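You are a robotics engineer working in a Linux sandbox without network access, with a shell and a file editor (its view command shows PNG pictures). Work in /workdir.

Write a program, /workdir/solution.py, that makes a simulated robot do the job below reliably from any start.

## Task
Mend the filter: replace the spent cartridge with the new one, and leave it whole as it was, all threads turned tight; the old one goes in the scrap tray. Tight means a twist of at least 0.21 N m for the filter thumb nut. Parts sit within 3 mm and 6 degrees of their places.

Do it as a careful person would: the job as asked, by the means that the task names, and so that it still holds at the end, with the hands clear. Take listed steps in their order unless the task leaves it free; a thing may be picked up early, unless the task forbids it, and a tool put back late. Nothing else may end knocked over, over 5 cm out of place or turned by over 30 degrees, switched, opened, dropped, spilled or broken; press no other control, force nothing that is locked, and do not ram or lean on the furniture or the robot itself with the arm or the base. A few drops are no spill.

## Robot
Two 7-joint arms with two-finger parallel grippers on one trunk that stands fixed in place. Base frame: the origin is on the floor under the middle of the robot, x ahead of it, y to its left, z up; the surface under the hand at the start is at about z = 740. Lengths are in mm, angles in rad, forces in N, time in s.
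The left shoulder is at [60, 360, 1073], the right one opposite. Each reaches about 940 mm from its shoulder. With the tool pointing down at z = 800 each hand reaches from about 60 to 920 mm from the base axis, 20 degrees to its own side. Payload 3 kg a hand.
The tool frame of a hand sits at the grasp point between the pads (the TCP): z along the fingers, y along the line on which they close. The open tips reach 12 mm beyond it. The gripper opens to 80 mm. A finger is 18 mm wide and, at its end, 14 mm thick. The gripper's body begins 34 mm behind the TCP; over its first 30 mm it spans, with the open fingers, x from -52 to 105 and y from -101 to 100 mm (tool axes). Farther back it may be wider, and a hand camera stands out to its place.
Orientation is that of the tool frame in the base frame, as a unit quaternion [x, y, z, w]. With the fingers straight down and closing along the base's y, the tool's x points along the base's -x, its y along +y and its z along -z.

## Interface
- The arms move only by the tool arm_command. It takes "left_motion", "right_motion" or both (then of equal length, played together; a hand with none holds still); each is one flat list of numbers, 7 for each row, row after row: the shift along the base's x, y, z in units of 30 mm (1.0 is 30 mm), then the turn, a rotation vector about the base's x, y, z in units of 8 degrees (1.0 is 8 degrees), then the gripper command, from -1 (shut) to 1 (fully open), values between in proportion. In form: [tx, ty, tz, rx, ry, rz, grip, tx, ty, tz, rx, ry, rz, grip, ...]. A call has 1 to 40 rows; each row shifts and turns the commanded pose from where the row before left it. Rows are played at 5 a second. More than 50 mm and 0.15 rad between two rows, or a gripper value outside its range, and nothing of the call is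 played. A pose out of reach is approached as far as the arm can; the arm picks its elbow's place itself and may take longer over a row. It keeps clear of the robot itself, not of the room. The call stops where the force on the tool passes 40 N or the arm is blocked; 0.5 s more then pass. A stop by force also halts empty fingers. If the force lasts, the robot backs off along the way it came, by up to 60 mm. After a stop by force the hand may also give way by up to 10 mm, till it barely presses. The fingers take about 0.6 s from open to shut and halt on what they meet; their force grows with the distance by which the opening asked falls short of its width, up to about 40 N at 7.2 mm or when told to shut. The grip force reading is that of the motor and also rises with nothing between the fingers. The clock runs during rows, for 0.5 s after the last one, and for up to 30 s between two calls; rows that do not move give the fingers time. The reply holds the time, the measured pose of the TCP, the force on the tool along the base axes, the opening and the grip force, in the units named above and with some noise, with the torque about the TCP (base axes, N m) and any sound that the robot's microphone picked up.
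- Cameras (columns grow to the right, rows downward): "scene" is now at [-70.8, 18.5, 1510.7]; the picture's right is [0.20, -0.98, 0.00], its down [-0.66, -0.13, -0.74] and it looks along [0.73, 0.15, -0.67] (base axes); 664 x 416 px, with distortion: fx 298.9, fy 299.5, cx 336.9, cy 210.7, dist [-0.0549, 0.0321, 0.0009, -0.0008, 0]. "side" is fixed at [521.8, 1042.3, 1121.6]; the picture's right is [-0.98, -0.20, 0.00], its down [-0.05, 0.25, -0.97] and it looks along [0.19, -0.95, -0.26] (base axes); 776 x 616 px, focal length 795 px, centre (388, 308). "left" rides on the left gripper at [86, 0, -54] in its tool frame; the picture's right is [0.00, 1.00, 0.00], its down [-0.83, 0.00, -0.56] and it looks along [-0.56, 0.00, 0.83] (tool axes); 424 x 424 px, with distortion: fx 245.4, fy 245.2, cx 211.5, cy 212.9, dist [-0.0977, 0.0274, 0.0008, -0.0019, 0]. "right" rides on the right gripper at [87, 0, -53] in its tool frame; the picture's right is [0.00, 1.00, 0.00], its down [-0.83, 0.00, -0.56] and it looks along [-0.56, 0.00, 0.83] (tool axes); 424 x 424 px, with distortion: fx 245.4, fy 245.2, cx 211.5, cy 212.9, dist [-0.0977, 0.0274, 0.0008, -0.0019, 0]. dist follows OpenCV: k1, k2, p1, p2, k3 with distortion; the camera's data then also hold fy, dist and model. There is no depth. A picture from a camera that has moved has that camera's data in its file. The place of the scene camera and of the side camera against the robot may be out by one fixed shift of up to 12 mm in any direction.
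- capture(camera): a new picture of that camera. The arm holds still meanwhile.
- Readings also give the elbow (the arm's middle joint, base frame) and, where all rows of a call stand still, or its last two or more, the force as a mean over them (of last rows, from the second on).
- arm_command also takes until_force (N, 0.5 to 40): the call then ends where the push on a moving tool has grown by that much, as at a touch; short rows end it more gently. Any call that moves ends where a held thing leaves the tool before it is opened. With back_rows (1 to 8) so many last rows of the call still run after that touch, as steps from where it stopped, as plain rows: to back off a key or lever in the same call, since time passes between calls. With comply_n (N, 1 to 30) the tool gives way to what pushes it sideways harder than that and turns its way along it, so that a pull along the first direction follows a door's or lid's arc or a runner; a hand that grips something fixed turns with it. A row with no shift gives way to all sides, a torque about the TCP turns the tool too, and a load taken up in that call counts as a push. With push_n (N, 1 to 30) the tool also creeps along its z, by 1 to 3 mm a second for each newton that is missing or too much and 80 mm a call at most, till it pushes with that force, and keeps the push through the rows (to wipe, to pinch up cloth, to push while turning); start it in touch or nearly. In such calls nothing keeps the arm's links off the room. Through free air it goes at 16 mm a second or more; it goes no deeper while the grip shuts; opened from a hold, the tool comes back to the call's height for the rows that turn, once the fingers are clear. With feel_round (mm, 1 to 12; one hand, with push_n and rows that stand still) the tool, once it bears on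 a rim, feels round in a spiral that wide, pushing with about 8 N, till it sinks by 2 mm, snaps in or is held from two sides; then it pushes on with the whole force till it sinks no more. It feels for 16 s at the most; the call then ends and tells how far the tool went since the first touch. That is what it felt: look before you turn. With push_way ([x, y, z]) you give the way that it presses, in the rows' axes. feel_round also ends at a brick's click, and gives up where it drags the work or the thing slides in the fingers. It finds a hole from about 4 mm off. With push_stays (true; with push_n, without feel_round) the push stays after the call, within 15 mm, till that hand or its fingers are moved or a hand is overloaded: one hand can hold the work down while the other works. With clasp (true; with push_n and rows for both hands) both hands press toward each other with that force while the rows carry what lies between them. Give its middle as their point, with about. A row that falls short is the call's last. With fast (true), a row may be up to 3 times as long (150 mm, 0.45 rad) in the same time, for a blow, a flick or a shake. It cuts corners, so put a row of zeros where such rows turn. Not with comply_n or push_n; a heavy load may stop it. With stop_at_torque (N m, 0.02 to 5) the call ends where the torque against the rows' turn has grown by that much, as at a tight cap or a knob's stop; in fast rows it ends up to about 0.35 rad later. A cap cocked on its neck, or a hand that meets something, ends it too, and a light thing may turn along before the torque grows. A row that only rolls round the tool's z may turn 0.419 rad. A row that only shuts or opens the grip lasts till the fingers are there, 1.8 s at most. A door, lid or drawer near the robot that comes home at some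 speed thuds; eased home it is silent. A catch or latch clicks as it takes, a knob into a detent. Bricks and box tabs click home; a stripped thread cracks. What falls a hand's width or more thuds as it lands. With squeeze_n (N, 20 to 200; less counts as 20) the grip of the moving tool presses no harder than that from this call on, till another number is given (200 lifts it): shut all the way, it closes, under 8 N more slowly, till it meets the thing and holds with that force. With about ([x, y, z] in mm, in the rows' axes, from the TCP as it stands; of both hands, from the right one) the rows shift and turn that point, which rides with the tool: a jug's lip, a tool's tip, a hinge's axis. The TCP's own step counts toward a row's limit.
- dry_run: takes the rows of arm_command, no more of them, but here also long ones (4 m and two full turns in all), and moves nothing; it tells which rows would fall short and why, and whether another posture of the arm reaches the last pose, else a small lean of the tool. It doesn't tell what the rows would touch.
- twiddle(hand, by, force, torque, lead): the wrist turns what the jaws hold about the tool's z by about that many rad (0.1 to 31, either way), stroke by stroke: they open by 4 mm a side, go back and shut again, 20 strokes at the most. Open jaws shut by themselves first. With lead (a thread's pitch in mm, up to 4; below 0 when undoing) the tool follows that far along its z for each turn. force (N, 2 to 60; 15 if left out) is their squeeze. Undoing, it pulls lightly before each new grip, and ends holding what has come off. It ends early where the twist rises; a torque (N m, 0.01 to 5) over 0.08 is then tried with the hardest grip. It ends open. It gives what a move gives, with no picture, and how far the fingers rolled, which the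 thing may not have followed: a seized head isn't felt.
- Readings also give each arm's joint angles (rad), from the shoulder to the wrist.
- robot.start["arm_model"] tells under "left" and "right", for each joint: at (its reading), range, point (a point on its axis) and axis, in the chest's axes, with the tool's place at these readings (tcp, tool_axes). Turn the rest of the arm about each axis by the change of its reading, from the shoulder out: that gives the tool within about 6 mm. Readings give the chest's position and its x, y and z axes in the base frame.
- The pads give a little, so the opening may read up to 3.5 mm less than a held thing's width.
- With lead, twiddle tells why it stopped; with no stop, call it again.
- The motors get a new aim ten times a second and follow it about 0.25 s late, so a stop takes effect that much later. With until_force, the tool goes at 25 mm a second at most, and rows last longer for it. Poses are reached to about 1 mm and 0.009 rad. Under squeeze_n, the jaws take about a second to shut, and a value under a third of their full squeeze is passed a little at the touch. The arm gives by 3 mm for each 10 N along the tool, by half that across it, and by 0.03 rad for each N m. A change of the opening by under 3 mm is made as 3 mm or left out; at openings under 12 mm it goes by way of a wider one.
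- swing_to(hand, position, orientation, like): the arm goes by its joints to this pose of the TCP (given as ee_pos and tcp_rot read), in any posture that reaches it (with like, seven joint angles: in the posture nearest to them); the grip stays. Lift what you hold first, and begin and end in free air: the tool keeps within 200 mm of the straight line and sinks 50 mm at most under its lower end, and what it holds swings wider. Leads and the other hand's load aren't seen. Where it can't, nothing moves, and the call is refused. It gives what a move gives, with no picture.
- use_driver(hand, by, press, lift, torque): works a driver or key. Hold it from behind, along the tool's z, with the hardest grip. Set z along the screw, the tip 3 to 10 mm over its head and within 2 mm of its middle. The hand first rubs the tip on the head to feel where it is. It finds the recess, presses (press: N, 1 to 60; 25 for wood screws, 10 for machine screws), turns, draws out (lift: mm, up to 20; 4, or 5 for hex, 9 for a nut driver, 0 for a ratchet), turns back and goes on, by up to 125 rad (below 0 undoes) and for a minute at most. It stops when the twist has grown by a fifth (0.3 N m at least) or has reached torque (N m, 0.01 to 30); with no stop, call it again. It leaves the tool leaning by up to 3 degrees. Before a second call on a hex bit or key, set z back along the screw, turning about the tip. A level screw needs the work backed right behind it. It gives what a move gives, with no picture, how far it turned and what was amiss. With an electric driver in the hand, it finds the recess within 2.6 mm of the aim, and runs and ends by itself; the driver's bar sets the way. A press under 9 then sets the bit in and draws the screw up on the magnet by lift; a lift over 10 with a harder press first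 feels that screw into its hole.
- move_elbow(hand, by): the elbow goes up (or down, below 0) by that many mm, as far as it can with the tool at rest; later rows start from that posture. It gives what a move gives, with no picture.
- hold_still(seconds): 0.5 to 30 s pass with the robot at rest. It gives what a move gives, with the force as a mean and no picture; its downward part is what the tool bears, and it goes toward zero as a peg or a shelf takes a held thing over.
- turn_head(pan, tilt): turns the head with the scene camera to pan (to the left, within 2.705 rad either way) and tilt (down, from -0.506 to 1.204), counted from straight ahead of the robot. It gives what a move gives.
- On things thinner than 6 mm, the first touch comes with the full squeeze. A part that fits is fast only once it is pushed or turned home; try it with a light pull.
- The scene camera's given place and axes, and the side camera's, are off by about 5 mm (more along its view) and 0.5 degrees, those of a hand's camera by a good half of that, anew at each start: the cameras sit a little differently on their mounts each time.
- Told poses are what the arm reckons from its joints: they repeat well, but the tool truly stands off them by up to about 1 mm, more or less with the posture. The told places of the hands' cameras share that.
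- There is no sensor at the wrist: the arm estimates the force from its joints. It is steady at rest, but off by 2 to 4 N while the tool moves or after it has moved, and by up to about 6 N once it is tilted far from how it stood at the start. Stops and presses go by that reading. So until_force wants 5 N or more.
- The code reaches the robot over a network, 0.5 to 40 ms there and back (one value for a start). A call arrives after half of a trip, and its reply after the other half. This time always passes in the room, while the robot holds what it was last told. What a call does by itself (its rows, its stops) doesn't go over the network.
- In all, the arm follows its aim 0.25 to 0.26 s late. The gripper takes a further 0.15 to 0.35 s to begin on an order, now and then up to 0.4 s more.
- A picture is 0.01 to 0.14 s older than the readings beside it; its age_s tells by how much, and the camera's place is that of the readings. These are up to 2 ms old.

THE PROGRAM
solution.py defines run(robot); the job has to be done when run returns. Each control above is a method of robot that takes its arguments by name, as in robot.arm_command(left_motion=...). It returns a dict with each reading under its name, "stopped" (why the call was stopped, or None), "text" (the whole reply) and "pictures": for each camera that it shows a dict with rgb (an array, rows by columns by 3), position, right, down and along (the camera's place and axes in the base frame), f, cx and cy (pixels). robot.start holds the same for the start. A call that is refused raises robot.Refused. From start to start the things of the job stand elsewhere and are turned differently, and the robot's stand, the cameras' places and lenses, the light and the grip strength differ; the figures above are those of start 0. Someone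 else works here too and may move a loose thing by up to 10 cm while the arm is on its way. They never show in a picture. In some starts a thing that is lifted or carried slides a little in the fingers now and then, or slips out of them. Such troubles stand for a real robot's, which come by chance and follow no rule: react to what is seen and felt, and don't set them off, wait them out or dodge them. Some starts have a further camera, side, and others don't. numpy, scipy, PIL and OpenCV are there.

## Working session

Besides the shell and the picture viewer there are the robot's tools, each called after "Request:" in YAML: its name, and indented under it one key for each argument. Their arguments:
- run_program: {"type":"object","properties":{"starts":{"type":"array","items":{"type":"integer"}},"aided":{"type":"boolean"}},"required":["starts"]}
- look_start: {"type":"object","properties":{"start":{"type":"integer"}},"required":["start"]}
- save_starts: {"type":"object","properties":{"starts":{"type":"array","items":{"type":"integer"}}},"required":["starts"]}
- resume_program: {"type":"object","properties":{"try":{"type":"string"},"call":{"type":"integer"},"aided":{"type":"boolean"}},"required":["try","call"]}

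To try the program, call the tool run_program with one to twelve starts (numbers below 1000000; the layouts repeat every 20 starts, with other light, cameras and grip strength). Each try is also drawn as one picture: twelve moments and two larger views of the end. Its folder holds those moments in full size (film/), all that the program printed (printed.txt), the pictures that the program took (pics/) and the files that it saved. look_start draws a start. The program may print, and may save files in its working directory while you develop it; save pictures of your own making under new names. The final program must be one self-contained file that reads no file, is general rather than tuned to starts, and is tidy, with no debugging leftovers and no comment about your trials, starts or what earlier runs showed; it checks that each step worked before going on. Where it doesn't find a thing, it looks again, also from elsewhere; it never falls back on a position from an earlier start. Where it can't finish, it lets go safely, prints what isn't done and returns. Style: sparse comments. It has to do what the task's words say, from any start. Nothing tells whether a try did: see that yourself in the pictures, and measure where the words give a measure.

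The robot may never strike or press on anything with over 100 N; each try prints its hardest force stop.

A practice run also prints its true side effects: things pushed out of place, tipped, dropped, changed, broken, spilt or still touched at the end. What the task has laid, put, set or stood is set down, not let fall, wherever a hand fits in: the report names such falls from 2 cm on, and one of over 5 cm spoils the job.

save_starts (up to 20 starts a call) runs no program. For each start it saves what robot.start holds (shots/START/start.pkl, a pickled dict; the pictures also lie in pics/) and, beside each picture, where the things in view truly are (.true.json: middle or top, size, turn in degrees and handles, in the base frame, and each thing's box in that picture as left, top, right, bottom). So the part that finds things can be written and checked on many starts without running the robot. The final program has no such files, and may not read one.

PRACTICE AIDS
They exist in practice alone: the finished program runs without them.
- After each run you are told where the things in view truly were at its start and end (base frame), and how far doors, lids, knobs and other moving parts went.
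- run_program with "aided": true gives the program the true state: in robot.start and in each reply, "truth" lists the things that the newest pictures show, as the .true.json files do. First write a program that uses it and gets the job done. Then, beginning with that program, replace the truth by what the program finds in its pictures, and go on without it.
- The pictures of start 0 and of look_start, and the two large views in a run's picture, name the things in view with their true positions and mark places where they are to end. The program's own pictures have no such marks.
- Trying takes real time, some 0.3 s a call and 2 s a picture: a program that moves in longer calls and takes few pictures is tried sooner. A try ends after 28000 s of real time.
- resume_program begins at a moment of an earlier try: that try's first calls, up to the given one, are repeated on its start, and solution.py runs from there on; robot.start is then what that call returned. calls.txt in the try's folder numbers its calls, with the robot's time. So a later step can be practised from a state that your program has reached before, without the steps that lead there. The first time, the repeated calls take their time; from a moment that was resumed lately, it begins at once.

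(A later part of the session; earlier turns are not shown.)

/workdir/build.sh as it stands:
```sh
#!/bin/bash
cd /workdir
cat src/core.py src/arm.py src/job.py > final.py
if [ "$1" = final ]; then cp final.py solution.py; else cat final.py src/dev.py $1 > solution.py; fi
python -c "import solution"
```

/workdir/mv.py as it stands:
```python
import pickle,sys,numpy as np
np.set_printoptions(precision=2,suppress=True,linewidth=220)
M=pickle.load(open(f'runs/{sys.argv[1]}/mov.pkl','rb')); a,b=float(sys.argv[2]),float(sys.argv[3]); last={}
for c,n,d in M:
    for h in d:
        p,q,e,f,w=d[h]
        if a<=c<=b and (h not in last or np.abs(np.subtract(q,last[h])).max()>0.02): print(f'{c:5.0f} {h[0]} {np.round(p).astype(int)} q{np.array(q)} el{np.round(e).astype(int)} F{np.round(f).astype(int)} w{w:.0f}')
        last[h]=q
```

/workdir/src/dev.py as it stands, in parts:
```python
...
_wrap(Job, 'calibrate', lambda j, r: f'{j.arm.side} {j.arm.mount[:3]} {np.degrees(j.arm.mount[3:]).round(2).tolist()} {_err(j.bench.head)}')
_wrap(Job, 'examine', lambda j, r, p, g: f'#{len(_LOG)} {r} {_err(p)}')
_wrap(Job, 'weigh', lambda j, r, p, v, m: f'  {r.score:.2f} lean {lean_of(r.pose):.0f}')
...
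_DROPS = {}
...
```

```bash
cd /workdir && sed -i "s/lambda j, r, p, g: f'#{len(_LOG)} {r} {_err(p)}')/lambda j, r, p, *g: f'#{len(_LOG)} {r} {_err(p)}')/" src/dev.py && ./build.sh && for s in 130 140 134; do echo == $s; grep -v Trace runs/035_start$s/dev.txt | grep -B6 -A3 "placing" | tail -12 | cut -c1-170; done; grep -c -E "SWING|stop:" runs/035_start*/dev.txt; grep -n "tray" src/core.py
```

```text
== 130
[   305] examine_rod #18 True pressure plate [673.6  65.9 874. ] lean 0 az 0 head [673.6  65.9]
[   305] choose_grasp   left [673.6  65.9 886. ] [0. 0.] open 50
[   310] placing   [463.3 248.8 759.8] [ 0. -0.]
[   331] lower   above 8.2 z 760.0 F [ 0.3 -0.6 -1.5]
[   344] height_on_rod   0.73 rise 0
[   344] height_on_rod   0.72 rise 0
[   344] examine_rod #22 True spent cartridge [673.4  66.  828.5] lean 0 az 0 head [673.4  66. ]
[   344] choose_grasp   left [673.4  66.  856.4] [-15.  45.] open 68
[   350] placing   [666.9 242.  820.8] [ 0. 35.]
[   367] lower   above 7.9 z 820.7 F [-0.1  0.   0.3]
[   383] weigh   0.79 lean 0
  File "solution.py", line 1728, in run
== 140
[   307] examine_rod #18 True pressure plate [711.2 113.7 874. ] lean 0 az 0 head [711.2 113.7]
[   307] choose_grasp   left [711.2 113.7 886. ] [0. 0.] open 50
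[   312] placing   [432.9  57.8 760.1] [ 0.  -0.1]
[   332] lower   above 8.5 z 760.6 F [-0.2  0.1  1.9]
[   345] height_on_rod   0.77 rise 0
[   345] height_on_rod   0.76 rise 0
[   345] examine_rod #22 True spent cartridge [711.1 113.6 828.5] lean 0 az 0 head [711.1 113.6]
[   345] choose_grasp   left [711.1 113.6 856.4] [-15.  45.] open 68
[   351] placing   [637.7 318.4 821. ] [ 0. 35.]
[   369] lower   above 9.0 z 822.0 F [-0.5  1.2  3.1]
[   386] weigh   0.79 lean 0
  File "solution.py", line 1728, in run
== 134
[   310] examine_rod #18 True pressure plate [606.5 -15.2 874. ] lean 0 az 0 head [606.5 -15.2]
[   310] choose_grasp   left [606.5 -15.2 886. ] [0. 0.] open 50
[   315] placing   [ 467.9 -161.9  759.9] [ 0. -0.]
[   329] lower   above 7.7 z 759.6 F [0.7 0.4 0. ]
[   341] height_on_rod   0.76 rise 0
[   341] height_on_rod   0.77 rise 0
[   341] examine_rod #22 True spent cartridge [606.6 -15.  828.5] lean 0 az 0 head [606.6 -15. ]
[   341] choose_grasp   left [606.6 -15.  856.4] [-15.  45.] open 68
[   347] placing   [612.9 200.1 821.6] [-15.  35.]
[   364] lower   above 8.1 z 821.7 F [ 2.4 -1.4  1.1]
[   381] weigh   0.82 lean 0
  File "solution.py", line 1728, in run
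runs/035_start130/dev.txt:1
runs/035_start131/dev.txt:1
runs/035_start133/dev.txt:1
runs/035_start134/dev.txt:1
runs/035_start135/dev.txt:1
runs/035_start136/dev.txt:1
runs/035_start137/dev.txt:1
runs/035_start138/dev.txt:1
runs/035_start139/dev.txt:1
runs/035_start140/dev.txt:1
runs/035_start141/dev.txt:1
runs/035_start142/dev.txt:1
4:into the scrap tray, and the filter is built up again around the new one. Things are found by fitting
293:    `spread` says how far each of x may stray from `start`.
400:    tray = Fixture('scrap tray', [Slab(120, 120, 0, 30, 10, [colour(red=1)], 0.25)], BOARD, 60, 90, 10)
418:    return board, head, tray, nut, bowl, plate, spent, new
436:        self.board, self.head, self.tray, *self.parts = make_things()
465:        """Table, board, filter head, tray floor, and the leaflet's stand behind the board."""
472:        if self.tray.pose is not None:
473:            found.append(column(self.tray.pose, TRAY_FLOOR, 0, 116, 116, self.tray.pose[3:]))
486:        if self.tray.pose is not None:
487:            for out in heading(azimuth(self.tray.pose[3:]) + np.arange(0, 360, 90)):
488:                found.append(column(self.tray.pose[:3] + 58.5 * out, BOARD + 30, 0, 3, 120, out))
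508:        """Whether a part could be there without reaching far into the filter or the tray's walls."""
517:    def in_tray(self, part):
518:        inside = column(self.tray.pose, 0, 0, 90, 90, self.tray.pose[3:])
523:        known = [t for t in (self.head, self.tray, *self.loose()) if t.pose is not None and t is not thing]
581:        for thing in (self.head, self.tray, *self.loose()):
```

Request:
run_program:
  starts: [143,144]

```text
start 143: the program ran to its end; ended at 802 s after 291 calls; force stops 0; side effects: none; picture: runs/036_start143/film.png
truly, at the start (base frame, mm): filter head middle [638.0, 53.0, 828.0], turned -97.0 degrees; new cartridge middle [558.0, -112.0, 786.0], turned -78.0 degrees; pressure plate middle [638.0, 53.0, 874.0], turned -97.0 degrees; filter bowl middle [638.0, 53.0, 840.0], turned -97.0 degrees; filter thumb nut middle [638.0, 53.0, 896.0], turned -97.0 degrees; spent cartridge middle [638.0, 53.0, 828.0], turned -97.0 degrees; scrap top [644.0, 245.0, 753.0], turned -93.0 degrees; scrap tray middle [644.0, 245.0, 764.0], turned -93.0 degrees
truly, at the end (base frame, mm): filter head middle [637.0, 53.0, 828.0], turned -97.0 degrees; new cartridge middle [638.0, 52.0, 828.0], turned -63.0 degrees; pressure plate middle [638.0, 53.0, 874.0], turned -98.0 degrees; filter bowl middle [637.0, 52.0, 840.0], turned -97.0 degrees; filter thumb nut middle [637.0, 53.0, 896.0], turned -92.0 degrees; spent cartridge middle [634.0, 242.0, 790.0], turned -86.0 degrees; scrap top [643.0, 244.0, 753.0], turned -93.0 degrees
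The filter has its new cartridge and is tight; the spent one is in the scrap tray.
cpu 35 pics 75

start 144: the program ran to its end; ended at 824 s after 301 calls; force stops 0; side effects: none; picture: runs/036_start144/film.png
truly, at the start (base frame, mm): filter head middle [640.0, 125.0, 828.0], turned -76.0 degrees; new cartridge middle [645.0, -73.0, 786.0], turned 135.0 degrees; pressure plate middle [640.0, 125.0, 874.0], turned -76.0 degrees; filter bowl middle [640.0, 125.0, 840.0], turned -76.0 degrees; filter thumb nut middle [640.0, 125.0, 896.0], turned -76.0 degrees; spent cartridge middle [640.0, 125.0, 828.0], turned -76.0 degrees; scrap top [595.0, 292.0, 753.0], turned -87.0 degrees; scrap tray middle [595.0, 292.0, 764.0], turned -87.0 degrees; filter parts board middle [645.0, 94.0, 744.0], turned -87.0 degrees
truly, at the end (base frame, mm): filter head middle [640.0, 125.0, 828.0], turned -76.0 degrees; new cartridge middle [640.0, 124.0, 828.0], turned 150.0 degrees; pressure plate middle [640.0, 125.0, 874.0], turned -75.0 degrees; filter bowl middle [641.0, 125.0, 840.0], turned -76.0 degrees; filter thumb nut middle [640.0, 125.0, 896.0], turned -68.0 degrees; spent cartridge middle [581.0, 293.0, 790.0], turned -60.0 degrees; scrap top [595.0, 292.0, 753.0], turned -87.0 degrees
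The filter has its new cartridge and is tight; the spent one is in the scrap tray.
cpu 32 pics 76
```

```bash
cd /workdir && cat > drops2.py <<'E'
_DROPS.update({('spent cartridge',1):(130,260),('new cartridge',1):(40,200)})
E
./build.sh drops2.py
```

```text
(no output)
```

Request:
run_program:
  starts: [0,2,5,7,11,13,16,18]
  aided: true

```text
start 0: the program ran to its end; ended at 917 s after 587 calls; force stops 0; side effects: none; picture: runs/037_start0/film.png
truly, at the start (base frame, mm): filter head middle [711.0, 113.0, 828.0], turned -67.0 degrees; new cartridge middle [637.0, -82.0, 786.0], turned -92.0 degrees; pressure plate middle [711.0, 113.0, 874.0], turned -67.0 degrees; filter bowl middle [711.0, 113.0, 840.0], turned -67.0 degrees; filter thumb nut middle [711.0, 113.0, 896.0], turned -67.0 degrees; spent cartridge middle [711.0, 113.0, 828.0], turned -67.0 degrees; scrap top [639.0, 322.0, 753.0], turned -85.0 degrees; scrap tray middle [639.0, 322.0, 764.0], turned -85.0 degrees; filter parts board middle [697.0, 126.0, 744.0], turned -85.0 degrees
truly, at the end (base frame, mm): filter head middle [712.0, 113.0, 828.0], turned -67.0 degrees; new cartridge middle [197.0, -46.0, 66.0], turned 167.0 degrees; pressure plate middle [434.0, 48.0, 748.0], turned -68.0 degrees; filter bowl middle [513.0, 189.0, 789.0], turned -67.0 degrees; filter thumb nut middle [526.0, 25.0, 748.0], turned -15.0 degrees; spent cartridge middle [635.0, 339.0, 774.0], turned -90.0 degrees; scrap top [638.0, 325.0, 753.0], turned -84.0 degrees
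Setback: the spent cartridge slipped out
Setback: the new cartridge slipped out
Setback: the new cartridge slipped out
Setback: stopped in row 4 (right hand): the arm was blocked (forearm on something outside); the commanded pose is now the measured one
Setback: stopped in row 4 (right hand): the arm was blocked; the commanded pose is now the measured one
Setback: stopped in row 4 (right hand): the arm was blocked (forearm on something outside); the commanded pose is now the measured one
Setback: stopped in row 4 (right hand): the arm was blocked; the commanded pose is now the measured one
Setback: stopped in row 4 (right hand): the arm was blocked; the commanded pose is now the measured one
Setback: stopped in row 4 (right hand): the arm was blocked (forearm on something outside); the commanded pose is now the measured one
Setback: stopped in row 4 (right hand): the arm was blocked (forearm on something outside); the commanded pose is now the measured one
Setback: stopped in row 3 (right hand): the arm was blocked (forearm on something outside); the commanded pose is now the measured one
Setback: stopped in row 2 (right hand): the arm was blocked (forearm on something outside); the commanded pose is now the measured one
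Setback: stopped in row 4 (right hand): the arm was blocked (forearm on something outside); the commanded pose is now the measured one
Stopped, because stopped in row 4 (right hand): the arm was blocked (forearm on something outside); the commanded pose is now the measured one. Not done: fit the new cartridge; fit the pressure plate; fit the bowl; screw the thumb nut tight; see that the spent cartridge is still in the tray
While clearing the hand: stopped in row 2 (right hand): the arm was blocked (forearm on something outside); the commanded pose is now the measured one
While clearing the hand: stopped in row 3 (right hand): the arm was blocked (forearm on something outside); the commanded pose is now the measured one
cpu 86 pics 136

start 2: the program ran to its end; ended at 984 s after 383 calls; force stops 0; side effects: none; picture: runs/037_start2/film.png
truly, at the start (base frame, mm): filter head middle [622.0, 20.0, 828.0], turned -98.0 degrees; new cartridge middle [596.0, -178.0, 786.0], turned -169.0 degrees; pressure plate middle [622.0, 20.0, 874.0], turned -98.0 degrees; filter bowl middle [622.0, 20.0, 840.0], turned -98.0 degrees; filter thumb nut middle [622.0, 20.0, 896.0], turned -98.0 degrees; spent cartridge middle [622.0, 20.0, 828.0], turned -98.0 degrees; scrap top [590.0, 231.0, 753.0], turned -91.0 degrees; scrap tray middle [590.0, 231.0, 764.0], turned -91.0 degrees; filter parts board middle [627.0, 30.0, 744.0], turned -91.0 degrees
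truly, at the end (base frame, mm): filter head middle [621.0, 20.0, 828.0], turned -99.0 degrees; new cartridge middle [621.0, 19.0, 828.0], turned -21.0 degrees; pressure plate middle [621.0, 19.0, 874.0], turned -103.0 degrees; filter bowl middle [621.0, 19.0, 840.0], turned -100.0 degrees; filter thumb nut middle [621.0, 20.0, 896.0], turned -78.0 degrees; spent cartridge middle [584.0, 231.0, 790.0], turned -61.0 degrees; scrap top [589.0, 230.0, 753.0], turned -91.0 degrees
Setback: the spent cartridge slipped out
Setback: the new cartridge slipped out
Setback: the new cartridge has moved
The filter has its new cartridge and is tight; the spent one is in the scrap tray.
cpu 60 pics 98

start 5: the program ran to its end; ended at 1084 s after 603 calls; force stops 0; side effects: none; picture: runs/037_start5/film.png
truly, at the start (base frame, mm): filter head middle [727.0, 63.0, 828.0], turned -74.0 degrees; new cartridge middle [632.0, -71.0, 786.0], turned -85.0 degrees; pressure plate middle [727.0, 63.0, 874.0], turned -74.0 degrees; filter bowl middle [727.0, 63.0, 840.0], turned -74.0 degrees; filter thumb nut middle [727.0, 63.0, 896.0], turned -74.0 degrees; spent cartridge middle [727.0, 63.0, 828.0], turned -74.0 degrees; scrap top [675.0, 261.0, 753.0], turned -86.0 degrees; scrap tray middle [675.0, 261.0, 764.0], turned -86.0 degrees; filter parts board middle [730.0, 65.0, 744.0], turned -86.0 degrees
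truly, at the end (base frame, mm): filter head middle [727.0, 63.0, 828.0], turned -74.0 degrees; new cartridge middle [728.0, 62.0, 828.0], turned -170.0 degrees; pressure plate middle [728.0, 64.0, 874.0], turned -91.0 degrees; filter bowl middle [561.0, -53.0, 789.0], turned -78.0 degrees; filter thumb nut middle [515.0, 162.0, 748.0], turned -47.0 degrees; spent cartridge middle [673.0, 264.0, 790.0], turned 151.0 degrees; scrap top [674.0, 264.0, 753.0], turned -87.0 degrees
Setback: the spent cartridge slipped out
Setback: the spent cartridge did not come to stand
Setback: the spent cartridge did not come to stand
Setback: the spent cartridge did not come to stand
Setback: the spent cartridge did not come to stand
Setback: the spent cartridge has moved
Setback: the new cartridge slipped out
Setback: the right hand can't bring the bowl to the rod
Setback: the right hand can't bring the bowl to the rod
Setback: the bowl has moved
Setback: the right hand can't bring the bowl to the rod
Setback: the right hand can't bring the bowl to the rod
Setback: the right hand can't bring the bowl to the rod
Setback: the right hand can't bring the bowl to the rod
Setback: the right hand can't bring the bowl to the rod
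Setback: the right hand can't bring the bowl to the rod
Setback: the right hand can't bring the bowl to the rod
Setback: the right hand can't bring the bowl to the rod
Setback: the right hand can't bring the bowl to the rod
Stopped, because the right hand can't bring the bowl to the rod. Not done: fit the bowl; screw the thumb nut tight; see that the spent cartridge is still in the tray
cpu 102 pics 122

start 7: the program ran to its end; ended at 907 s after 359 calls; force stops 0; side effects: none; picture: runs/037_start7/film.png
truly, at the start (base frame, mm): filter head middle [615.0, -1.0, 828.0], turned -112.0 degrees; new cartridge middle [582.0, -140.0, 786.0], turned 137.0 degrees; pressure plate middle [615.0, -1.0, 874.0], turned -112.0 degrees; filter bowl middle [615.0, -1.0, 840.0], turned -112.0 degrees; filter thumb nut middle [615.0, -1.0, 896.0], turned -112.0 degrees; spent cartridge middle [615.0, -1.0, 828.0], turned -112.0 degrees; scrap top [619.0, 174.0, 753.0], turned -96.0 degrees; scrap tray middle [619.0, 174.0, 764.0], turned -96.0 degrees; water filter leaflet middle [913.0, 230.0, 873.0], turned -91.0 degrees
truly, at the end (base frame, mm): filter head middle [616.0, -1.0, 828.0], turned -112.0 degrees; new cartridge middle [616.0, -1.0, 828.0], turned 129.0 degrees; pressure plate middle [616.0, -1.0, 874.0], turned -111.0 degrees; filter bowl middle [617.0, -1.0, 840.0], turned -111.0 degrees; filter thumb nut middle [616.0, -1.0, 896.0], turned -90.0 degrees; spent cartridge middle [623.0, 174.0, 774.0], turned 90.0 degrees; scrap top [619.0, 175.0, 753.0], turned -96.0 degrees
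Setback: the spent cartridge slipped out
Setback: the spent cartridge has moved
Setback: the new cartridge has moved
Setback: the new cartridge slipped out
The filter has its new cartridge and is tight; the spent one is in the scrap tray.
cpu 54 pics 95

start 11: the program ran to its end; ended at 858 s after 334 calls; force stops 0; side effects: none; picture: runs/037_start11/film.png
truly, at the start (base frame, mm): filter head middle [723.0, 80.0, 828.0], turned -105.0 degrees; new cartridge middle [701.0, -97.0, 786.0], turned -58.0 degrees; pressure plate middle [723.0, 80.0, 874.0], turned -105.0 degrees; filter bowl middle [723.0, 80.0, 840.0], turned -105.0 degrees; filter thumb nut middle [723.0, 80.0, 896.0], turned -105.0 degrees; spent cartridge middle [723.0, 80.0, 828.0], turned -105.0 degrees; scrap top [700.0, 257.0, 753.0], turned -92.0 degrees; scrap tray middle [700.0, 257.0, 764.0], turned -92.0 degrees
truly, at the end (base frame, mm): filter head middle [723.0, 80.0, 828.0], turned -106.0 degrees; new cartridge middle [723.0, 80.0, 828.0], turned -77.0 degrees; pressure plate middle [723.0, 80.0, 874.0], turned -105.0 degrees; filter bowl middle [723.0, 80.0, 840.0], turned -105.0 degrees; filter thumb nut middle [723.0, 80.0, 896.0], turned -99.0 degrees; spent cartridge middle [691.0, 257.0, 790.0], turned -88.0 degrees; scrap top [700.0, 257.0, 753.0], turned -92.0 degrees
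Setback: the spent cartridge slipped out
Setback: the new cartridge slipped out
The filter has its new cartridge and is tight; the spent one is in the scrap tray.
cpu 41 pics 88

start 13: the program ran to its end; ended at 859 s after 322 calls; force stops 0; side effects: wf spent was dropped, not set down; picture: runs/037_start13/film.png
truly, at the start (base frame, mm): filter head middle [755.0, 90.0, 828.0], turned -96.0 degrees; new cartridge middle [706.0, -124.0, 786.0], turned -141.0 degrees; pressure plate middle [755.0, 90.0, 874.0], turned -96.0 degrees; filter bowl middle [755.0, 90.0, 840.0], turned -96.0 degrees; filter thumb nut middle [755.0, 90.0, 896.0], turned -96.0 degrees; spent cartridge middle [755.0, 90.0, 828.0], turned -96.0 degrees; scrap top [708.0, 286.0, 753.0], turned -92.0 degrees; scrap tray middle [708.0, 286.0, 764.0], turned -92.0 degrees
truly, at the end (base frame, mm): filter head middle [754.0, 90.0, 828.0], turned -97.0 degrees; new cartridge middle [755.0, 90.0, 828.0], turned -139.0 degrees; pressure plate middle [755.0, 89.0, 874.0], turned -97.0 degrees; filter bowl middle [754.0, 90.0, 840.0], turned -97.0 degrees; filter thumb nut middle [754.0, 90.0, 896.0], turned -97.0 degrees; spent cartridge middle [743.0, 296.0, 774.0], turned 177.0 degrees; scrap top [708.0, 288.0, 753.0], turned -91.0 degrees
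Setback: the spent cartridge slipped out
Setback: the new cartridge slipped out
Setback: the new cartridge has moved
The filter has its new cartridge and is tight; the spent one is in the scrap tray.
cpu 41 pics 86

start 16: the program ran to its end; ended at 1278 s after 596 calls; force stops 0; side effects: none; picture: runs/037_start16/film.png
truly, at the start (base frame, mm): filter head middle [690.0, -85.0, 828.0], turned -78.0 degrees; new cartridge middle [577.0, -273.0, 786.0], turned -99.0 degrees; pressure plate middle [690.0, -85.0, 874.0], turned -78.0 degrees; filter bowl middle [690.0, -85.0, 840.0], turned -78.0 degrees; filter thumb nut middle [690.0, -85.0, 896.0], turned -78.0 degrees; spent cartridge middle [690.0, -85.0, 828.0], turned -78.0 degrees; scrap top [639.0, 140.0, 753.0], turned -87.0 degrees; scrap tray middle [639.0, 140.0, 764.0], turned -87.0 degrees
truly, at the end (base frame, mm): filter head middle [688.0, -83.0, 828.0], turned -79.0 degrees; new cartridge middle [687.0, -84.0, 828.0], turned -131.0 degrees; pressure plate middle [687.0, -83.0, 874.0], turned -74.0 degrees; filter bowl middle [688.0, -83.0, 840.0], turned -88.0 degrees; filter thumb nut middle [688.0, -83.0, 896.0], turned -58.0 degrees; spent cartridge middle [598.0, 110.0, 774.0], turned -75.0 degrees; scrap top [578.0, 134.0, 753.0], turned -170.0 degrees
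Setback: the spent cartridge slipped out
Setback: the spent cartridge has moved
Setback: the spent cartridge did not come to stand
Setback: the hand met something at the spent cartridge
Setback: the new cartridge slipped out
The filter has its new cartridge and is tight; the spent one is in the scrap tray.
cpu 90 pics 132

start 18: the program ran to its end; ended at 865 s after 329 calls; force stops 0; side effects: none; picture: runs/037_start18/film.png
truly, at the start (base frame, mm): filter head middle [653.0, 4.0, 828.0], turned -88.0 degrees; new cartridge middle [599.0, -251.0, 786.0], turned 34.0 degrees; pressure plate middle [653.0, 4.0, 874.0], turned -88.0 degrees; filter bowl middle [653.0, 4.0, 840.0], turned -88.0 degrees; filter thumb nut middle [653.0, 4.0, 896.0], turned -88.0 degrees; spent cartridge middle [653.0, 4.0, 828.0], turned -88.0 degrees; scrap top [581.0, 176.0, 753.0], turned -84.0 degrees; filter parts board middle [642.0, -18.0, 744.0], turned -84.0 degrees; scrap tray middle [581.0, 176.0, 764.0], turned -84.0 degrees
truly, at the end (base frame, mm): filter head middle [654.0, 4.0, 828.0], turned -89.0 degrees; new cartridge middle [654.0, 4.0, 828.0], turned 42.0 degrees; pressure plate middle [654.0, 4.0, 874.0], turned -88.0 degrees; filter bowl middle [654.0, 4.0, 840.0], turned -85.0 degrees; filter thumb nut middle [654.0, 4.0, 896.0], turned -76.0 degrees; spent cartridge middle [575.0, 172.0, 790.0], turned -91.0 degrees; scrap top [581.0, 176.0, 753.0], turned -84.0 degrees
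Setback: the spent cartridge slipped out
Setback: the new cartridge slipped out
The filter has its new cartridge and is tight; the spent one is in the scrap tray.
cpu 44 pics 85
```

```bash
cd /workdir && awk '/INJECTED/{f=1} f' runs/037_start0/dev.txt | cut -c1-200 | head -70
```

```text
[   353] INJECTED drop of spent cartridge [682.4, 198.8, 899.5]
Setback: the spent cartridge slipped out
[   370] weigh   0.63 lean 90
[   370] examine #26 True spent cartridge [639.7 205.8 770. ] lean 90 az 112 err [ 1.7 -5.2  0. ] true tilt 90
[   370] choose_grasp   left [642.6 198.9 770. ] [-47.8 -10. ] open 78
[   376] placing   [645.8 322.3 774.2] [  0. -10.]
[   395] lower   above 7.6 z 773.8 F [-1.7  0.   0.5]
[   410] weigh   0.82 lean 90
[   410] examine #32 True spent cartridge [635.3 338.2 774. ] lean 90 az -1 err [ 0.3 -0.8  0. ] true tilt 90
[   420] weigh   0.81 lean 0
[   420] examine #35 True new cartridge [636.6 -83.3 786.5] lean 0 az 0 err [-0.4 -1.3  0.5] true tilt 0
[   424] choose_grasp   left [636.6 -83.3 815.6] [-30.  45.] open 68
[   433] INJECTED drop of new cartridge [613.6, -11.8, 862.6]
Setback: the new cartridge slipped out
[   449] weigh   0.83 lean 0
[   449] examine #41 True new cartridge [614.6 -38.4 786.5] lean 0 az 0 err [-0.4 -1.4  0.5] true tilt 0
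[   453] choose_grasp   left [614.6 -38.4 817.8] [-15.  45.] open 68
[   460]   stop: arm_command stopped in row 11 (left hand): the held thing left the tool; the commanded pose is now the measured one [590.6, 53.3, 867.8] [-0.2, -2.1, 0.3] []
Setback: the new cartridge slipped out
[   464]   stop: arm_command None [590.0, 53.9, 989.5] [0.7, -1.1, 0.5] ['heard: thud']
[   466] ELBOW left [ 134.  214. 1355.] [ 162.  243. 1360.]
[   491] calibrate right [-0.3  4.   1.8] [0.28, -0.23, 0.55] filter head [711.3 112.2 749. ] lean 90 az 113 err [ -0.7  -0.8 -79. ] true tilt 0
[   498] weigh   0.32 lean 84
[   503] weigh   0.29 lean 90
[   510] weigh   0.26 lean 90
[   510] examine #57 False new cartridge: none
[   517] height_on_rod   0.10 rise 85
[   517] height_on_rod   0.11 rise 93
[   517] examine_rod #60 False new cartridge: none head [711.3 112.2]
[   530]   stop: arm_command stopped in row 4 (right hand): the arm was blocked (forearm on something outside); the commanded pose is now the measured one [345.5, -200.5, 1115.6] [0.3, 2.4, 1.8] []
Setback: stopped in row 4 (right hand): the arm was blocked (forearm on something outside); the commanded pose is now the measured one
[   533] ELBOW right [ -69. -441. 1362.] [ -69. -441. 1362.]
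[   548] height_on_rod   0.11 rise 91
[   548] height_on_rod   0.11 rise 91
[   548] examine_rod #65 False new cartridge: none head [711.3 112.1]
[   560]   stop: arm_command stopped in row 4 (right hand): the arm was blocked; the commanded pose is now the measured one [347.5, -189.9, 1111.8] [0.9, 1.6, 0.2] []
Setback: stopped in row 4 (right hand): the arm was blocked; the commanded pose is now the measured one
[   563] ELBOW right [ -57. -443. 1366.] [ -57. -443. 1366.]
[   578] height_on_rod   0.11 rise 91
[   578] height_on_rod   0.11 rise 91
[   578] examine_rod #70 False new cartridge: none head [711.3 112. ]
[   590]   stop: arm_command stopped in row 4 (right hand): the arm was blocked (forearm on something outside); the commanded pose is now the measured one [349.1, -181.2, 1108.5] [1.1, -1.7, 2.3] []
Setback: stopped in row 4 (right hand): the arm was blocked (forearm on something outside); the commanded pose is now the measured one
[   593] ELBOW right [ -56. -434. 1369.] [ -56. -434. 1369.]
[   608] height_on_rod   0.11 rise 91
[   608] height_on_rod   0.11 rise 90
[   608] examine_rod #75 False new cartridge: none head [711.4 111.7]
[   620]   stop: arm_command stopped in row 4 (right hand): the arm was blocked; the commanded pose is now the measured one [346.9, -193.1, 1113.0] [0.2, 1.6, -1.0] []
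Setback: stopped in row 4 (right hand): the arm was blocked; the commanded pose is now the measured one
[   623] ELBOW right [ -62. -442. 1365.] [ -62. -442. 1365.]
[   640] weigh   0.35 lean 85
[   645] weigh   0.28 lean 90
[   652] weigh   0.26 lean 90
[   652] examine #83 False new cartridge: none
[   660] height_on_rod   0.12 rise 91
[   660] height_on_rod   0.11 rise 91
[   660] examine_rod #86 False new cartridge: none head [711.3 112. ]
[   673]   stop: arm_command stopped in row 4 (right hand): the arm was blocked; the commanded pose is now the measured one [349.1, -179.3, 1110.1] [0.9, 0.9, -1.9] []
Setback: stopped in row 4 (right hand): the arm was blocked; the commanded pose is now the measured one
[   676] ELBOW right [ -48. -443. 1370.] [ -48. -443. 1370.]
[   691] height_on_rod   0.11 rise 91
[   691] height_on_rod   0.12 rise 91
[   691] examine_rod #91 False new cartridge: none head [711.4 111.9]
[   703]   stop: arm_command stopped in row 4 (right hand): the arm was blocked (forearm on something outside); the commanded pose is now the measured one [349.5, -169.0, 1106.3] [-0.3, -0.1, 1.6] []
Setback: stopped in row 4 (right hand): the arm was blocked (forearm on something outside); the commanded pose is now the measured one
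[   706] ELBOW right [ -39. -445. 1372.] [ -39. -445. 1372.]
[   723] weigh   0.32 lean 90
[   728] weigh   0.29 lean 90
[   735] weigh   0.26 lean 90
[   735] examine #99 False new cartridge: none
```

```bash
cd /workdir && awk '/INJECTED/{f=1} f' runs/037_start5/dev.txt | cut -c1-180 | grep -v -E "weigh|height_on" | head -110
```

```text
[   349] INJECTED drop of spent cartridge [720.2, 93.3, 975.2]
Setback: the spent cartridge slipped out
[   361] examine_rod #27 False spent cartridge: none head [727.1  63.4]
[   372] examine #30 True spent cartridge [548.9 157.3 761. ] lean 90 az 88 err [-0.1  5.3  0. ] true tilt 90
[   372] choose_grasp   left [548.2 133.8 761.6] [-91.6 -45. ] open 68
[   380] placing   [681.4 264.4 816.8] [ 0. 35.]
Setback: the spent cartridge did not come to stand
[   394] placing   [ 483.8 -257.3  803.8] [-120.   35.]
Setback: the spent cartridge did not come to stand
[   419] placing   [ 483.8 -257.3  803.8] [-120.   35.]
Setback: the spent cartridge did not come to stand
[   428] placing   [ 483.8 -257.3  803.8] [-120.   35.]
Setback: the spent cartridge did not come to stand
[   437] placing   [ 483.8 -257.3  803.8] [-120.   35.]
[   446] lower   above 3.0 z 798.8 F [1.5 0.9 2.7]
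[   450] ELBOW left [ 369.  265. 1123.] [ 275.  167. 1225.]
[   466] examine #36 True spent cartridge [ 494.5 -243.6  777.5] lean 0 az 0 err [ 0.5 -0.6  0.5] true tilt 180
[   466] choose_grasp   left [ 494.5 -243.6  801. ] [-105.   35.] open 68
Setback: the spent cartridge has moved
[   477] ELBOW left [ 285.  230. 1271.] [ 234.  184. 1286.]
[   492] examine #41 True spent cartridge [ 494.1 -242.7  777.5] lean 0 az 0 err [0.1 0.3 0.5] true tilt 180
[   492] choose_grasp   left [ 494.1 -242.7  801. ] [-105.   35.] open 68
[   502] placing   [672.1 263.5 813.9] [ 0. 35.]
[   526] lower   above 7.7 z 813.6 F [-1.5  0.5 -0.6]
[   540] ELBOW left [ 249.  210. 1293.] [ 255.  265. 1317.]
[   544] examine #45 True spent cartridge [674.8 263.4 790.5] lean 0 az 0 err [ 1.8 -0.6  0.5] true tilt 180
[   544] ELBOW left [ 250.  256. 1318.] [ 254.  277. 1323.]
[   555] examine #48 True new cartridge [631.9 -70.8 786.5] lean 0 az 0 err [-0.1  0.2  0.5] true tilt 0
[   559] choose_grasp   left [631.9 -70.8 810. ] [-15.  45.] open 68
[   567] INJECTED drop of new cartridge [594.8, 50.5, 911.7]
Setback: the new cartridge slipped out
[   573] ELBOW left [ 137.  211. 1354.] [ 136.  210. 1353.]
[   585] SWING left ([330.7, 339.5, 1149.5], [2.307, 1.192, -2.567, 2.604, 0.529, 1.655, -0.555])
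[   606] calibrate right [ 2.2  1.4 -0.6] [-0.21, -0.41, 0.48] filter head [726.9  63.  749. ] lean 90 az 106 err [ -0.1   0.  -79. ] true tilt 0
[   615] examine #60 True new cartridge [ 571.4 -185.9  761. ] lean 90 az 20 err [-0.6  2.1  0. ] true tilt 90
[   621] choose_grasp   right [ 593.5 -177.8  761. ] [ 20.1 -45. ] open 68
[   640] check_hold   [16.7 -0.  16.7] 45.1 true [15.4 -0.8 17.2]
[   644] check_hold   [16.7 -0.  16.7] 45.1 true [15.1 -0.5 17.1]
[   659] lower   above 11.4 z 851.5 F [1.2 0.7 1.6]
[   667] examine_rod #69 True new cartridge [727.4  62.7 828.5] lean 0 az 0 err [-0.6  0.7  0.5] true tilt 180 head [727.4  62.7]
[   676] examine #72 True pressure plate [514.2  69.6 748. ] lean 0 az 0 err [-0.8  1.6  0. ] true tilt 0
[   676] choose_grasp   right [514.2  69.6 760. ] [0. 0.] open 50
[   698] check_hold   [-0.1 -0.  11.2] -0.0 true [-1.  -0.5 10.2]
[   705] lower   above 48.1 z 921.3 F [ 1.4 -0.3  1. ]
[   705] check_hold   [-0.1 -0.  11.2] -0.0 true [-1.1 -0.2  9.3]
[   705]   stop: arm_command stopped in row 3 (right hand): it sank and bears again, or is held from two sides; the commanded pose is now the measured one [726.2, 64.0, 883.9] [1.1
[   714] lower   above 10.8 z 883.9 F [ 0.2 -0.8  1. ]
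[   722] examine_rod #80 True pressure plate [726.7  63.  876. ] lean 0 az 0 err [-1.3 -1.   2. ] true tilt 0 head [726.7  63. ]
[   735] examine #83 True bowl [ 474.3 -102.8  788.5] lean 0 az 0 err [ 0.3  2.2 -0.5] true tilt 0
[   735] choose_grasp   right [ 474.3 -102.8  825. ] [0. 0.] open 80
[   742] placing   [561.5 -53.1 825.1] [ 0.  -0.1]
[   753] lower   above 8.0 z 825.1 F [ 0.7 -1.   2.4]
Setback: the right hand can't bring the bowl to the rod
[   768] examine #88 True bowl [560.6 -51.5 788.5] lean 0 az 0 err [ 0.6  2.5 -0.5] true tilt 0
[   768] choose_grasp   right [560.6 -51.5 825. ] [0. 0.] open 80
[   776] placing   [561.4 -53.1 824.6] [ 0. -0.]
[   784] lower   above 7.8 z 824.4 F [ 1.1 -0.7  0.9]
Setback: the right hand can't bring the bowl to the rod
[   799] examine #93 True bowl [561.6 -52.1 788.5] lean 0 az 0 err [ 0.6  0.9 -0.5] true tilt 0
[   799] choose_grasp   right [561.6 -52.1 825. ] [0. 0.] open 80
Setback: the bowl has moved
[   817] examine #98 True bowl [562.1 -51.6 788.5] lean 0 az 0 err [ 1.1  1.4 -0.5] true tilt 0
[   817] choose_grasp   right [562.1 -51.6 825. ] [0. 0.] open 80
[   825] placing   [561.4 -53.1 824.7] [ 0.  -0.1]
[   832] lower   above 7.8 z 824.5 F [0.6 0.7 1.1]
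Setback: the right hand can't bring the bowl to the rod
[   847] examine #101 True bowl [561.  -51.6 788.5] lean 0 az 0 err [-0.   2.4 -0.5] true tilt 0
[   847] choose_grasp   right [561.  -51.6 825. ] [0. 0.] open 80
[   854] placing   [561.1 -53.1 824.9] [0.  0.1]
[   862] lower   above 7.7 z 824.6 F [-0.3 -2.4  1.3]
Setback: the right hand can't bring the bowl to the rod
[   878] examine #104 True bowl [561.1 -51.5 788.5] lean 0 az 0 err [ 0.1  1.5 -0.5] true tilt 0
[   878] choose_grasp   right [561.1 -51.5 825. ] [0. 0.] open 80
[   886] placing   [561.2 -53.1 825.1] [ 0. -0.]
[   894] lower   above 8.0 z 825.1 F [ 1.5 -1.   0.5]
Setback: the right hand can't bring the bowl to the rod
[   908] examine #107 True bowl [561.8 -51.5 788.5] lean 0 az 0 err [ 0.8  1.5 -0.5] true tilt 0
[   908] choose_grasp   right [561.8 -51.5 825. ] [0. 0.] open 80
[   916] placing   [561.2 -53.1 825. ] [ 0. -0.]
[   924] lower   above 7.8 z 824.7 F [ 0.1  0.1 -0.1]
Setback: the right hand can't bring the bowl to the rod
[   939] examine #110 True bowl [561.2 -51.3 788.5] lean 0 az 0 err [ 0.2  1.7 -0.5] true tilt 0
[   939] choose_grasp   right [561.2 -51.3 825. ] [0. 0.] open 80
[   946] placing   [561.1 -53.1 824.8] [ 0.  -0.1]
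[   954] lower   above 7.9 z 824.7 F [ 0.3 -0.3  1.8]
Setback: the right hand can't bring the bowl to the rod
[   969] examine #113 True bowl [561.5 -52.1 788.5] lean 0 az 0 err [ 0.5  1.9 -0.5] true tilt 0
[   969] choose_grasp   right [561.5 -52.1 825. ] [0. 0.] open 80
[   976] placing   [561.4 -53.1 825.1] [ 0.  -0.1]
[   984] lower   above 8.1 z 825.2 F [0.7 0.1 1.3]
Setback: the right hand can't bring the bowl to the rod
[   999] examine #116 True bowl [561.3 -51.6 788.5] lean 0 az 0 err [ 0.3  1.4 -0.5] true tilt 0
[   999] choose_grasp   right [561.3 -51.6 825. ] [0. 0.] open 80
[  1006] placing   [561.4 -53.1 824.8] [ 0. -0.]
[  1013] lower   above 8.2 z 825.0 F [ 0.8 -0.9  1.2]
Setback: the right hand can't bring the bowl to the rod
[  1029] examine #119 True bowl [560.9 -51.7 788.5] lean 0 az 0 err [-0.1  1.3 -0.5] true tilt 0
[  1029] choose_grasp   right [560.9 -51.7 825. ] [0. 0.] open 80
[  1036] placing   [561.2 -53.1 824.8] [ 0.  -0.1]
[  1045] lower   above 7.9 z 824.7 F [ 0.7 -0.4 -0.2]
Setback: the right hand can't bring the bowl to the rod
[  1059] examine #122 True bowl [562.1 -52.1 788.5] lean 0 az 0 err [ 0.1  1.9 -0.5] true tilt 0
[  1059] choose_grasp   right [562.1 -52.1 825. ] [0. 0.] open 80
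[  1066] placing   [561.2 -53.1 824.6] [ 0. -0.]
[  1074] lower   above 7.8 z 824.4 F [ 0.7 -1.   3.3]
Setback: the right hand can't bring the bowl to the rod
Stopped, because the right hand can't bring the bowl to the rod. Not done: fit the bowl; screw the thumb nut tight; see that the spent cartridge is still in the tray
cpu 102 pics 122
```

```bash
cd /workdir && awk '/INJECTED/{f=1} f' runs/037_start16/dev.txt | cut -c1-200 | grep -v -E "height_on" | head -60; python mv.py runs/037_start0 515 531 | cut -c1-200 | tail -14
```

```text
[   373] INJECTED drop of spent cartridge [685.0, -61.6, 982.8]
Setback: the spent cartridge slipped out
[   384] examine_rod #26 False spent cartridge: none head [690.3 -84.9]
[   393] examine #28 False spent cartridge: none
[   402] examine_rod #31 False spent cartridge: none head [690.1 -84.9]
[   413] examine #33 False spent cartridge: none
[   429] weigh   0.51 lean 90
[   429] examine #36 True spent cartridge [577.2  59.  770. ] lean 90 az -4 err [-4.8  1.   1. ] true tilt 90
[   429] choose_grasp   left [601.9  57.2 770.8] [ -4.1 -20. ] open 68
Setback: the spent cartridge has moved
[   449] weigh   0.48 lean 90
[   449] examine #41 True spent cartridge [576.5  58.7 770. ] lean 90 az -4 err [-5.5  0.7  1. ] true tilt 90
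[   449] choose_grasp   left [601.2  57.1 774.9] [ -3.7 -20. ] open 68
[   460] placing   [663.2 139.  778.9] [  0.  -19.9]
[   479] lower   above 3.7 z 774.6 F [ 2.2 -1.3  0. ]
[   496] weigh   0.60 lean 90
[   496] examine #45 True spent cartridge [644.8 137.7 770. ] lean 90 az -0 err [0.8 0.7 1. ] true tilt 90
[   496] choose_grasp   left [669.6 137.5 770. ] [-0.4  0. ] open 68
[   506] placing   [727.5 215.3 774.1] [0.  0.1]
Setback: the spent cartridge did not come to stand
[   524] placing   None None
[   524] placing   [430.8 101.1 761.1] [-45.    0.1]
[   540] lower   above 23.8 z 776.9 F [-0.9  0.1  0.8]
[   557] weigh   0.80 lean 90
[   557] examine #51 True spent cartridge [396.1 107.1 761. ] lean 90 az 137 err [0.1 0.1 0. ] true tilt 90
[   557] choose_grasp   left [401.5 101.9 761. ] [-43.5   0. ] open 68
[   563] lower   above 24.1 z 785.1 F [-0.9 -0.9  1.5]
Setback: the hand met something at the spent cartridge
[   579] weigh   0.78 lean 90
[   579] examine #55 True spent cartridge [396.7 107.5 761. ] lean 90 az 137 err [0.7 0.5 0. ] true tilt 90
[   579] choose_grasp   left [391.2 112.6 761. ] [-43.3  10. ] open 68
[   585] placing   [710.1 215.3 773.8] [-180.     9.9]
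[   610] lower   above 3.7 z 769.5 F [1.3 0.  0.2]
[   614] ELBOW left [ 357.  450. 1176.] [ 340.  341. 1240.]
[   631] weigh   0.61 lean 90
[   631] examine #61 True spent cartridge [702.8 208.6 770. ] lean 90 az -0 err [-0.2  0.6  0. ] true tilt 90
[   631] choose_grasp   left [710.3 208.6 770. ] [-0.1  0. ] open 68
[   638] placing   [585.7 130.5 774.1] [15.   0.2]
[   656] lower   above 8.3 z 774.4 F [ 0.1  0.1 -0.8]
[   672] weigh   0.75 lean 90
[   672] examine #67 True spent cartridge [578.2 130.1 774. ] lean 90 az 15 err [0.2 0.1 0. ] true tilt 90
[   683] weigh   0.78 lean 0
[   683] examine #70 True new cartridge [ 576.9 -272.4  786.5] lean 0 az 0 err [-0.1  0.6  0.5] true tilt 0
[   686] choose_grasp   left [ 576.9 -272.4  810. ] [-30.  45.] open 68
[   694] INJECTED drop of new cartridge [567.2, -140.9, 862.9]
Setback: the new cartridge slipped out
[   734] calibrate right [ 3.1 -0.8  0.5] [-0.08, -0.32, -0.02] filter head [690.1 -85.6 749. ] lean 90 az 102 err [  0.1  -0.6 -79. ] true tilt 0
[   740] weigh   0.84 lean 90
[   740] examine #82 True new cartridge [ 499.6 -115.9  761. ] lean 90 az 146 err [-0.4  0.1  0. ] true tilt 90
[   745] choose_grasp   right [ 513.5 -125.1  761. ] [-13.6 -45. ] open 78
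[   754] ELBOW right [ 329. -308. 1251.] [ 329. -308. 1251.]
[   765] check_hold   [11.3  0.  11. ] 45.1 true [14.9 -0.8 14.3]
[   765] ELBOW right [ 198. -483. 1342.] [ 167. -391. 1380.]
[   769] ELBOW right [ 238. -428. 1338.] [ 222. -382. 1355.]
[   772] check_hold   [11.3  0.  11. ] 45.1 true [14.6 -0.1 14.1]
[   787] lower   above 16.8 z 849.1 F [-1.3 -0.6  0.5]
[   787] check_hold   [11.3  0.  11. ] 45.1 true [14.5  0.  13.9]
[   808] lower   above 16.7 z 849.0 F [-3.  -0.5  1.2]
[   808] check_hold   [11.3  0.  11. ] 45.1 true [14.5 -0.2 13.7]
[   829] lower   above 16.5 z 848.8 F [-2.9 -1.9  1.7]Traceback (most recent call last):
  File "/workdir/mv.py", line 3, in <module>
    M=pickle.load(open(f'runs/{sys.argv[1]}/mov.pkl','rb')); a,b=float(sys.argv[2]),float(sys.argv[3]); last={}
                  ~~~~^^^^^^^^^^^^^^^^^^^^^^^^^^^^^^^^^^^^
FileNotFoundError: [Errno 2] No such file or directory: 'runs/runs/037_start0/mov.pkl'
```

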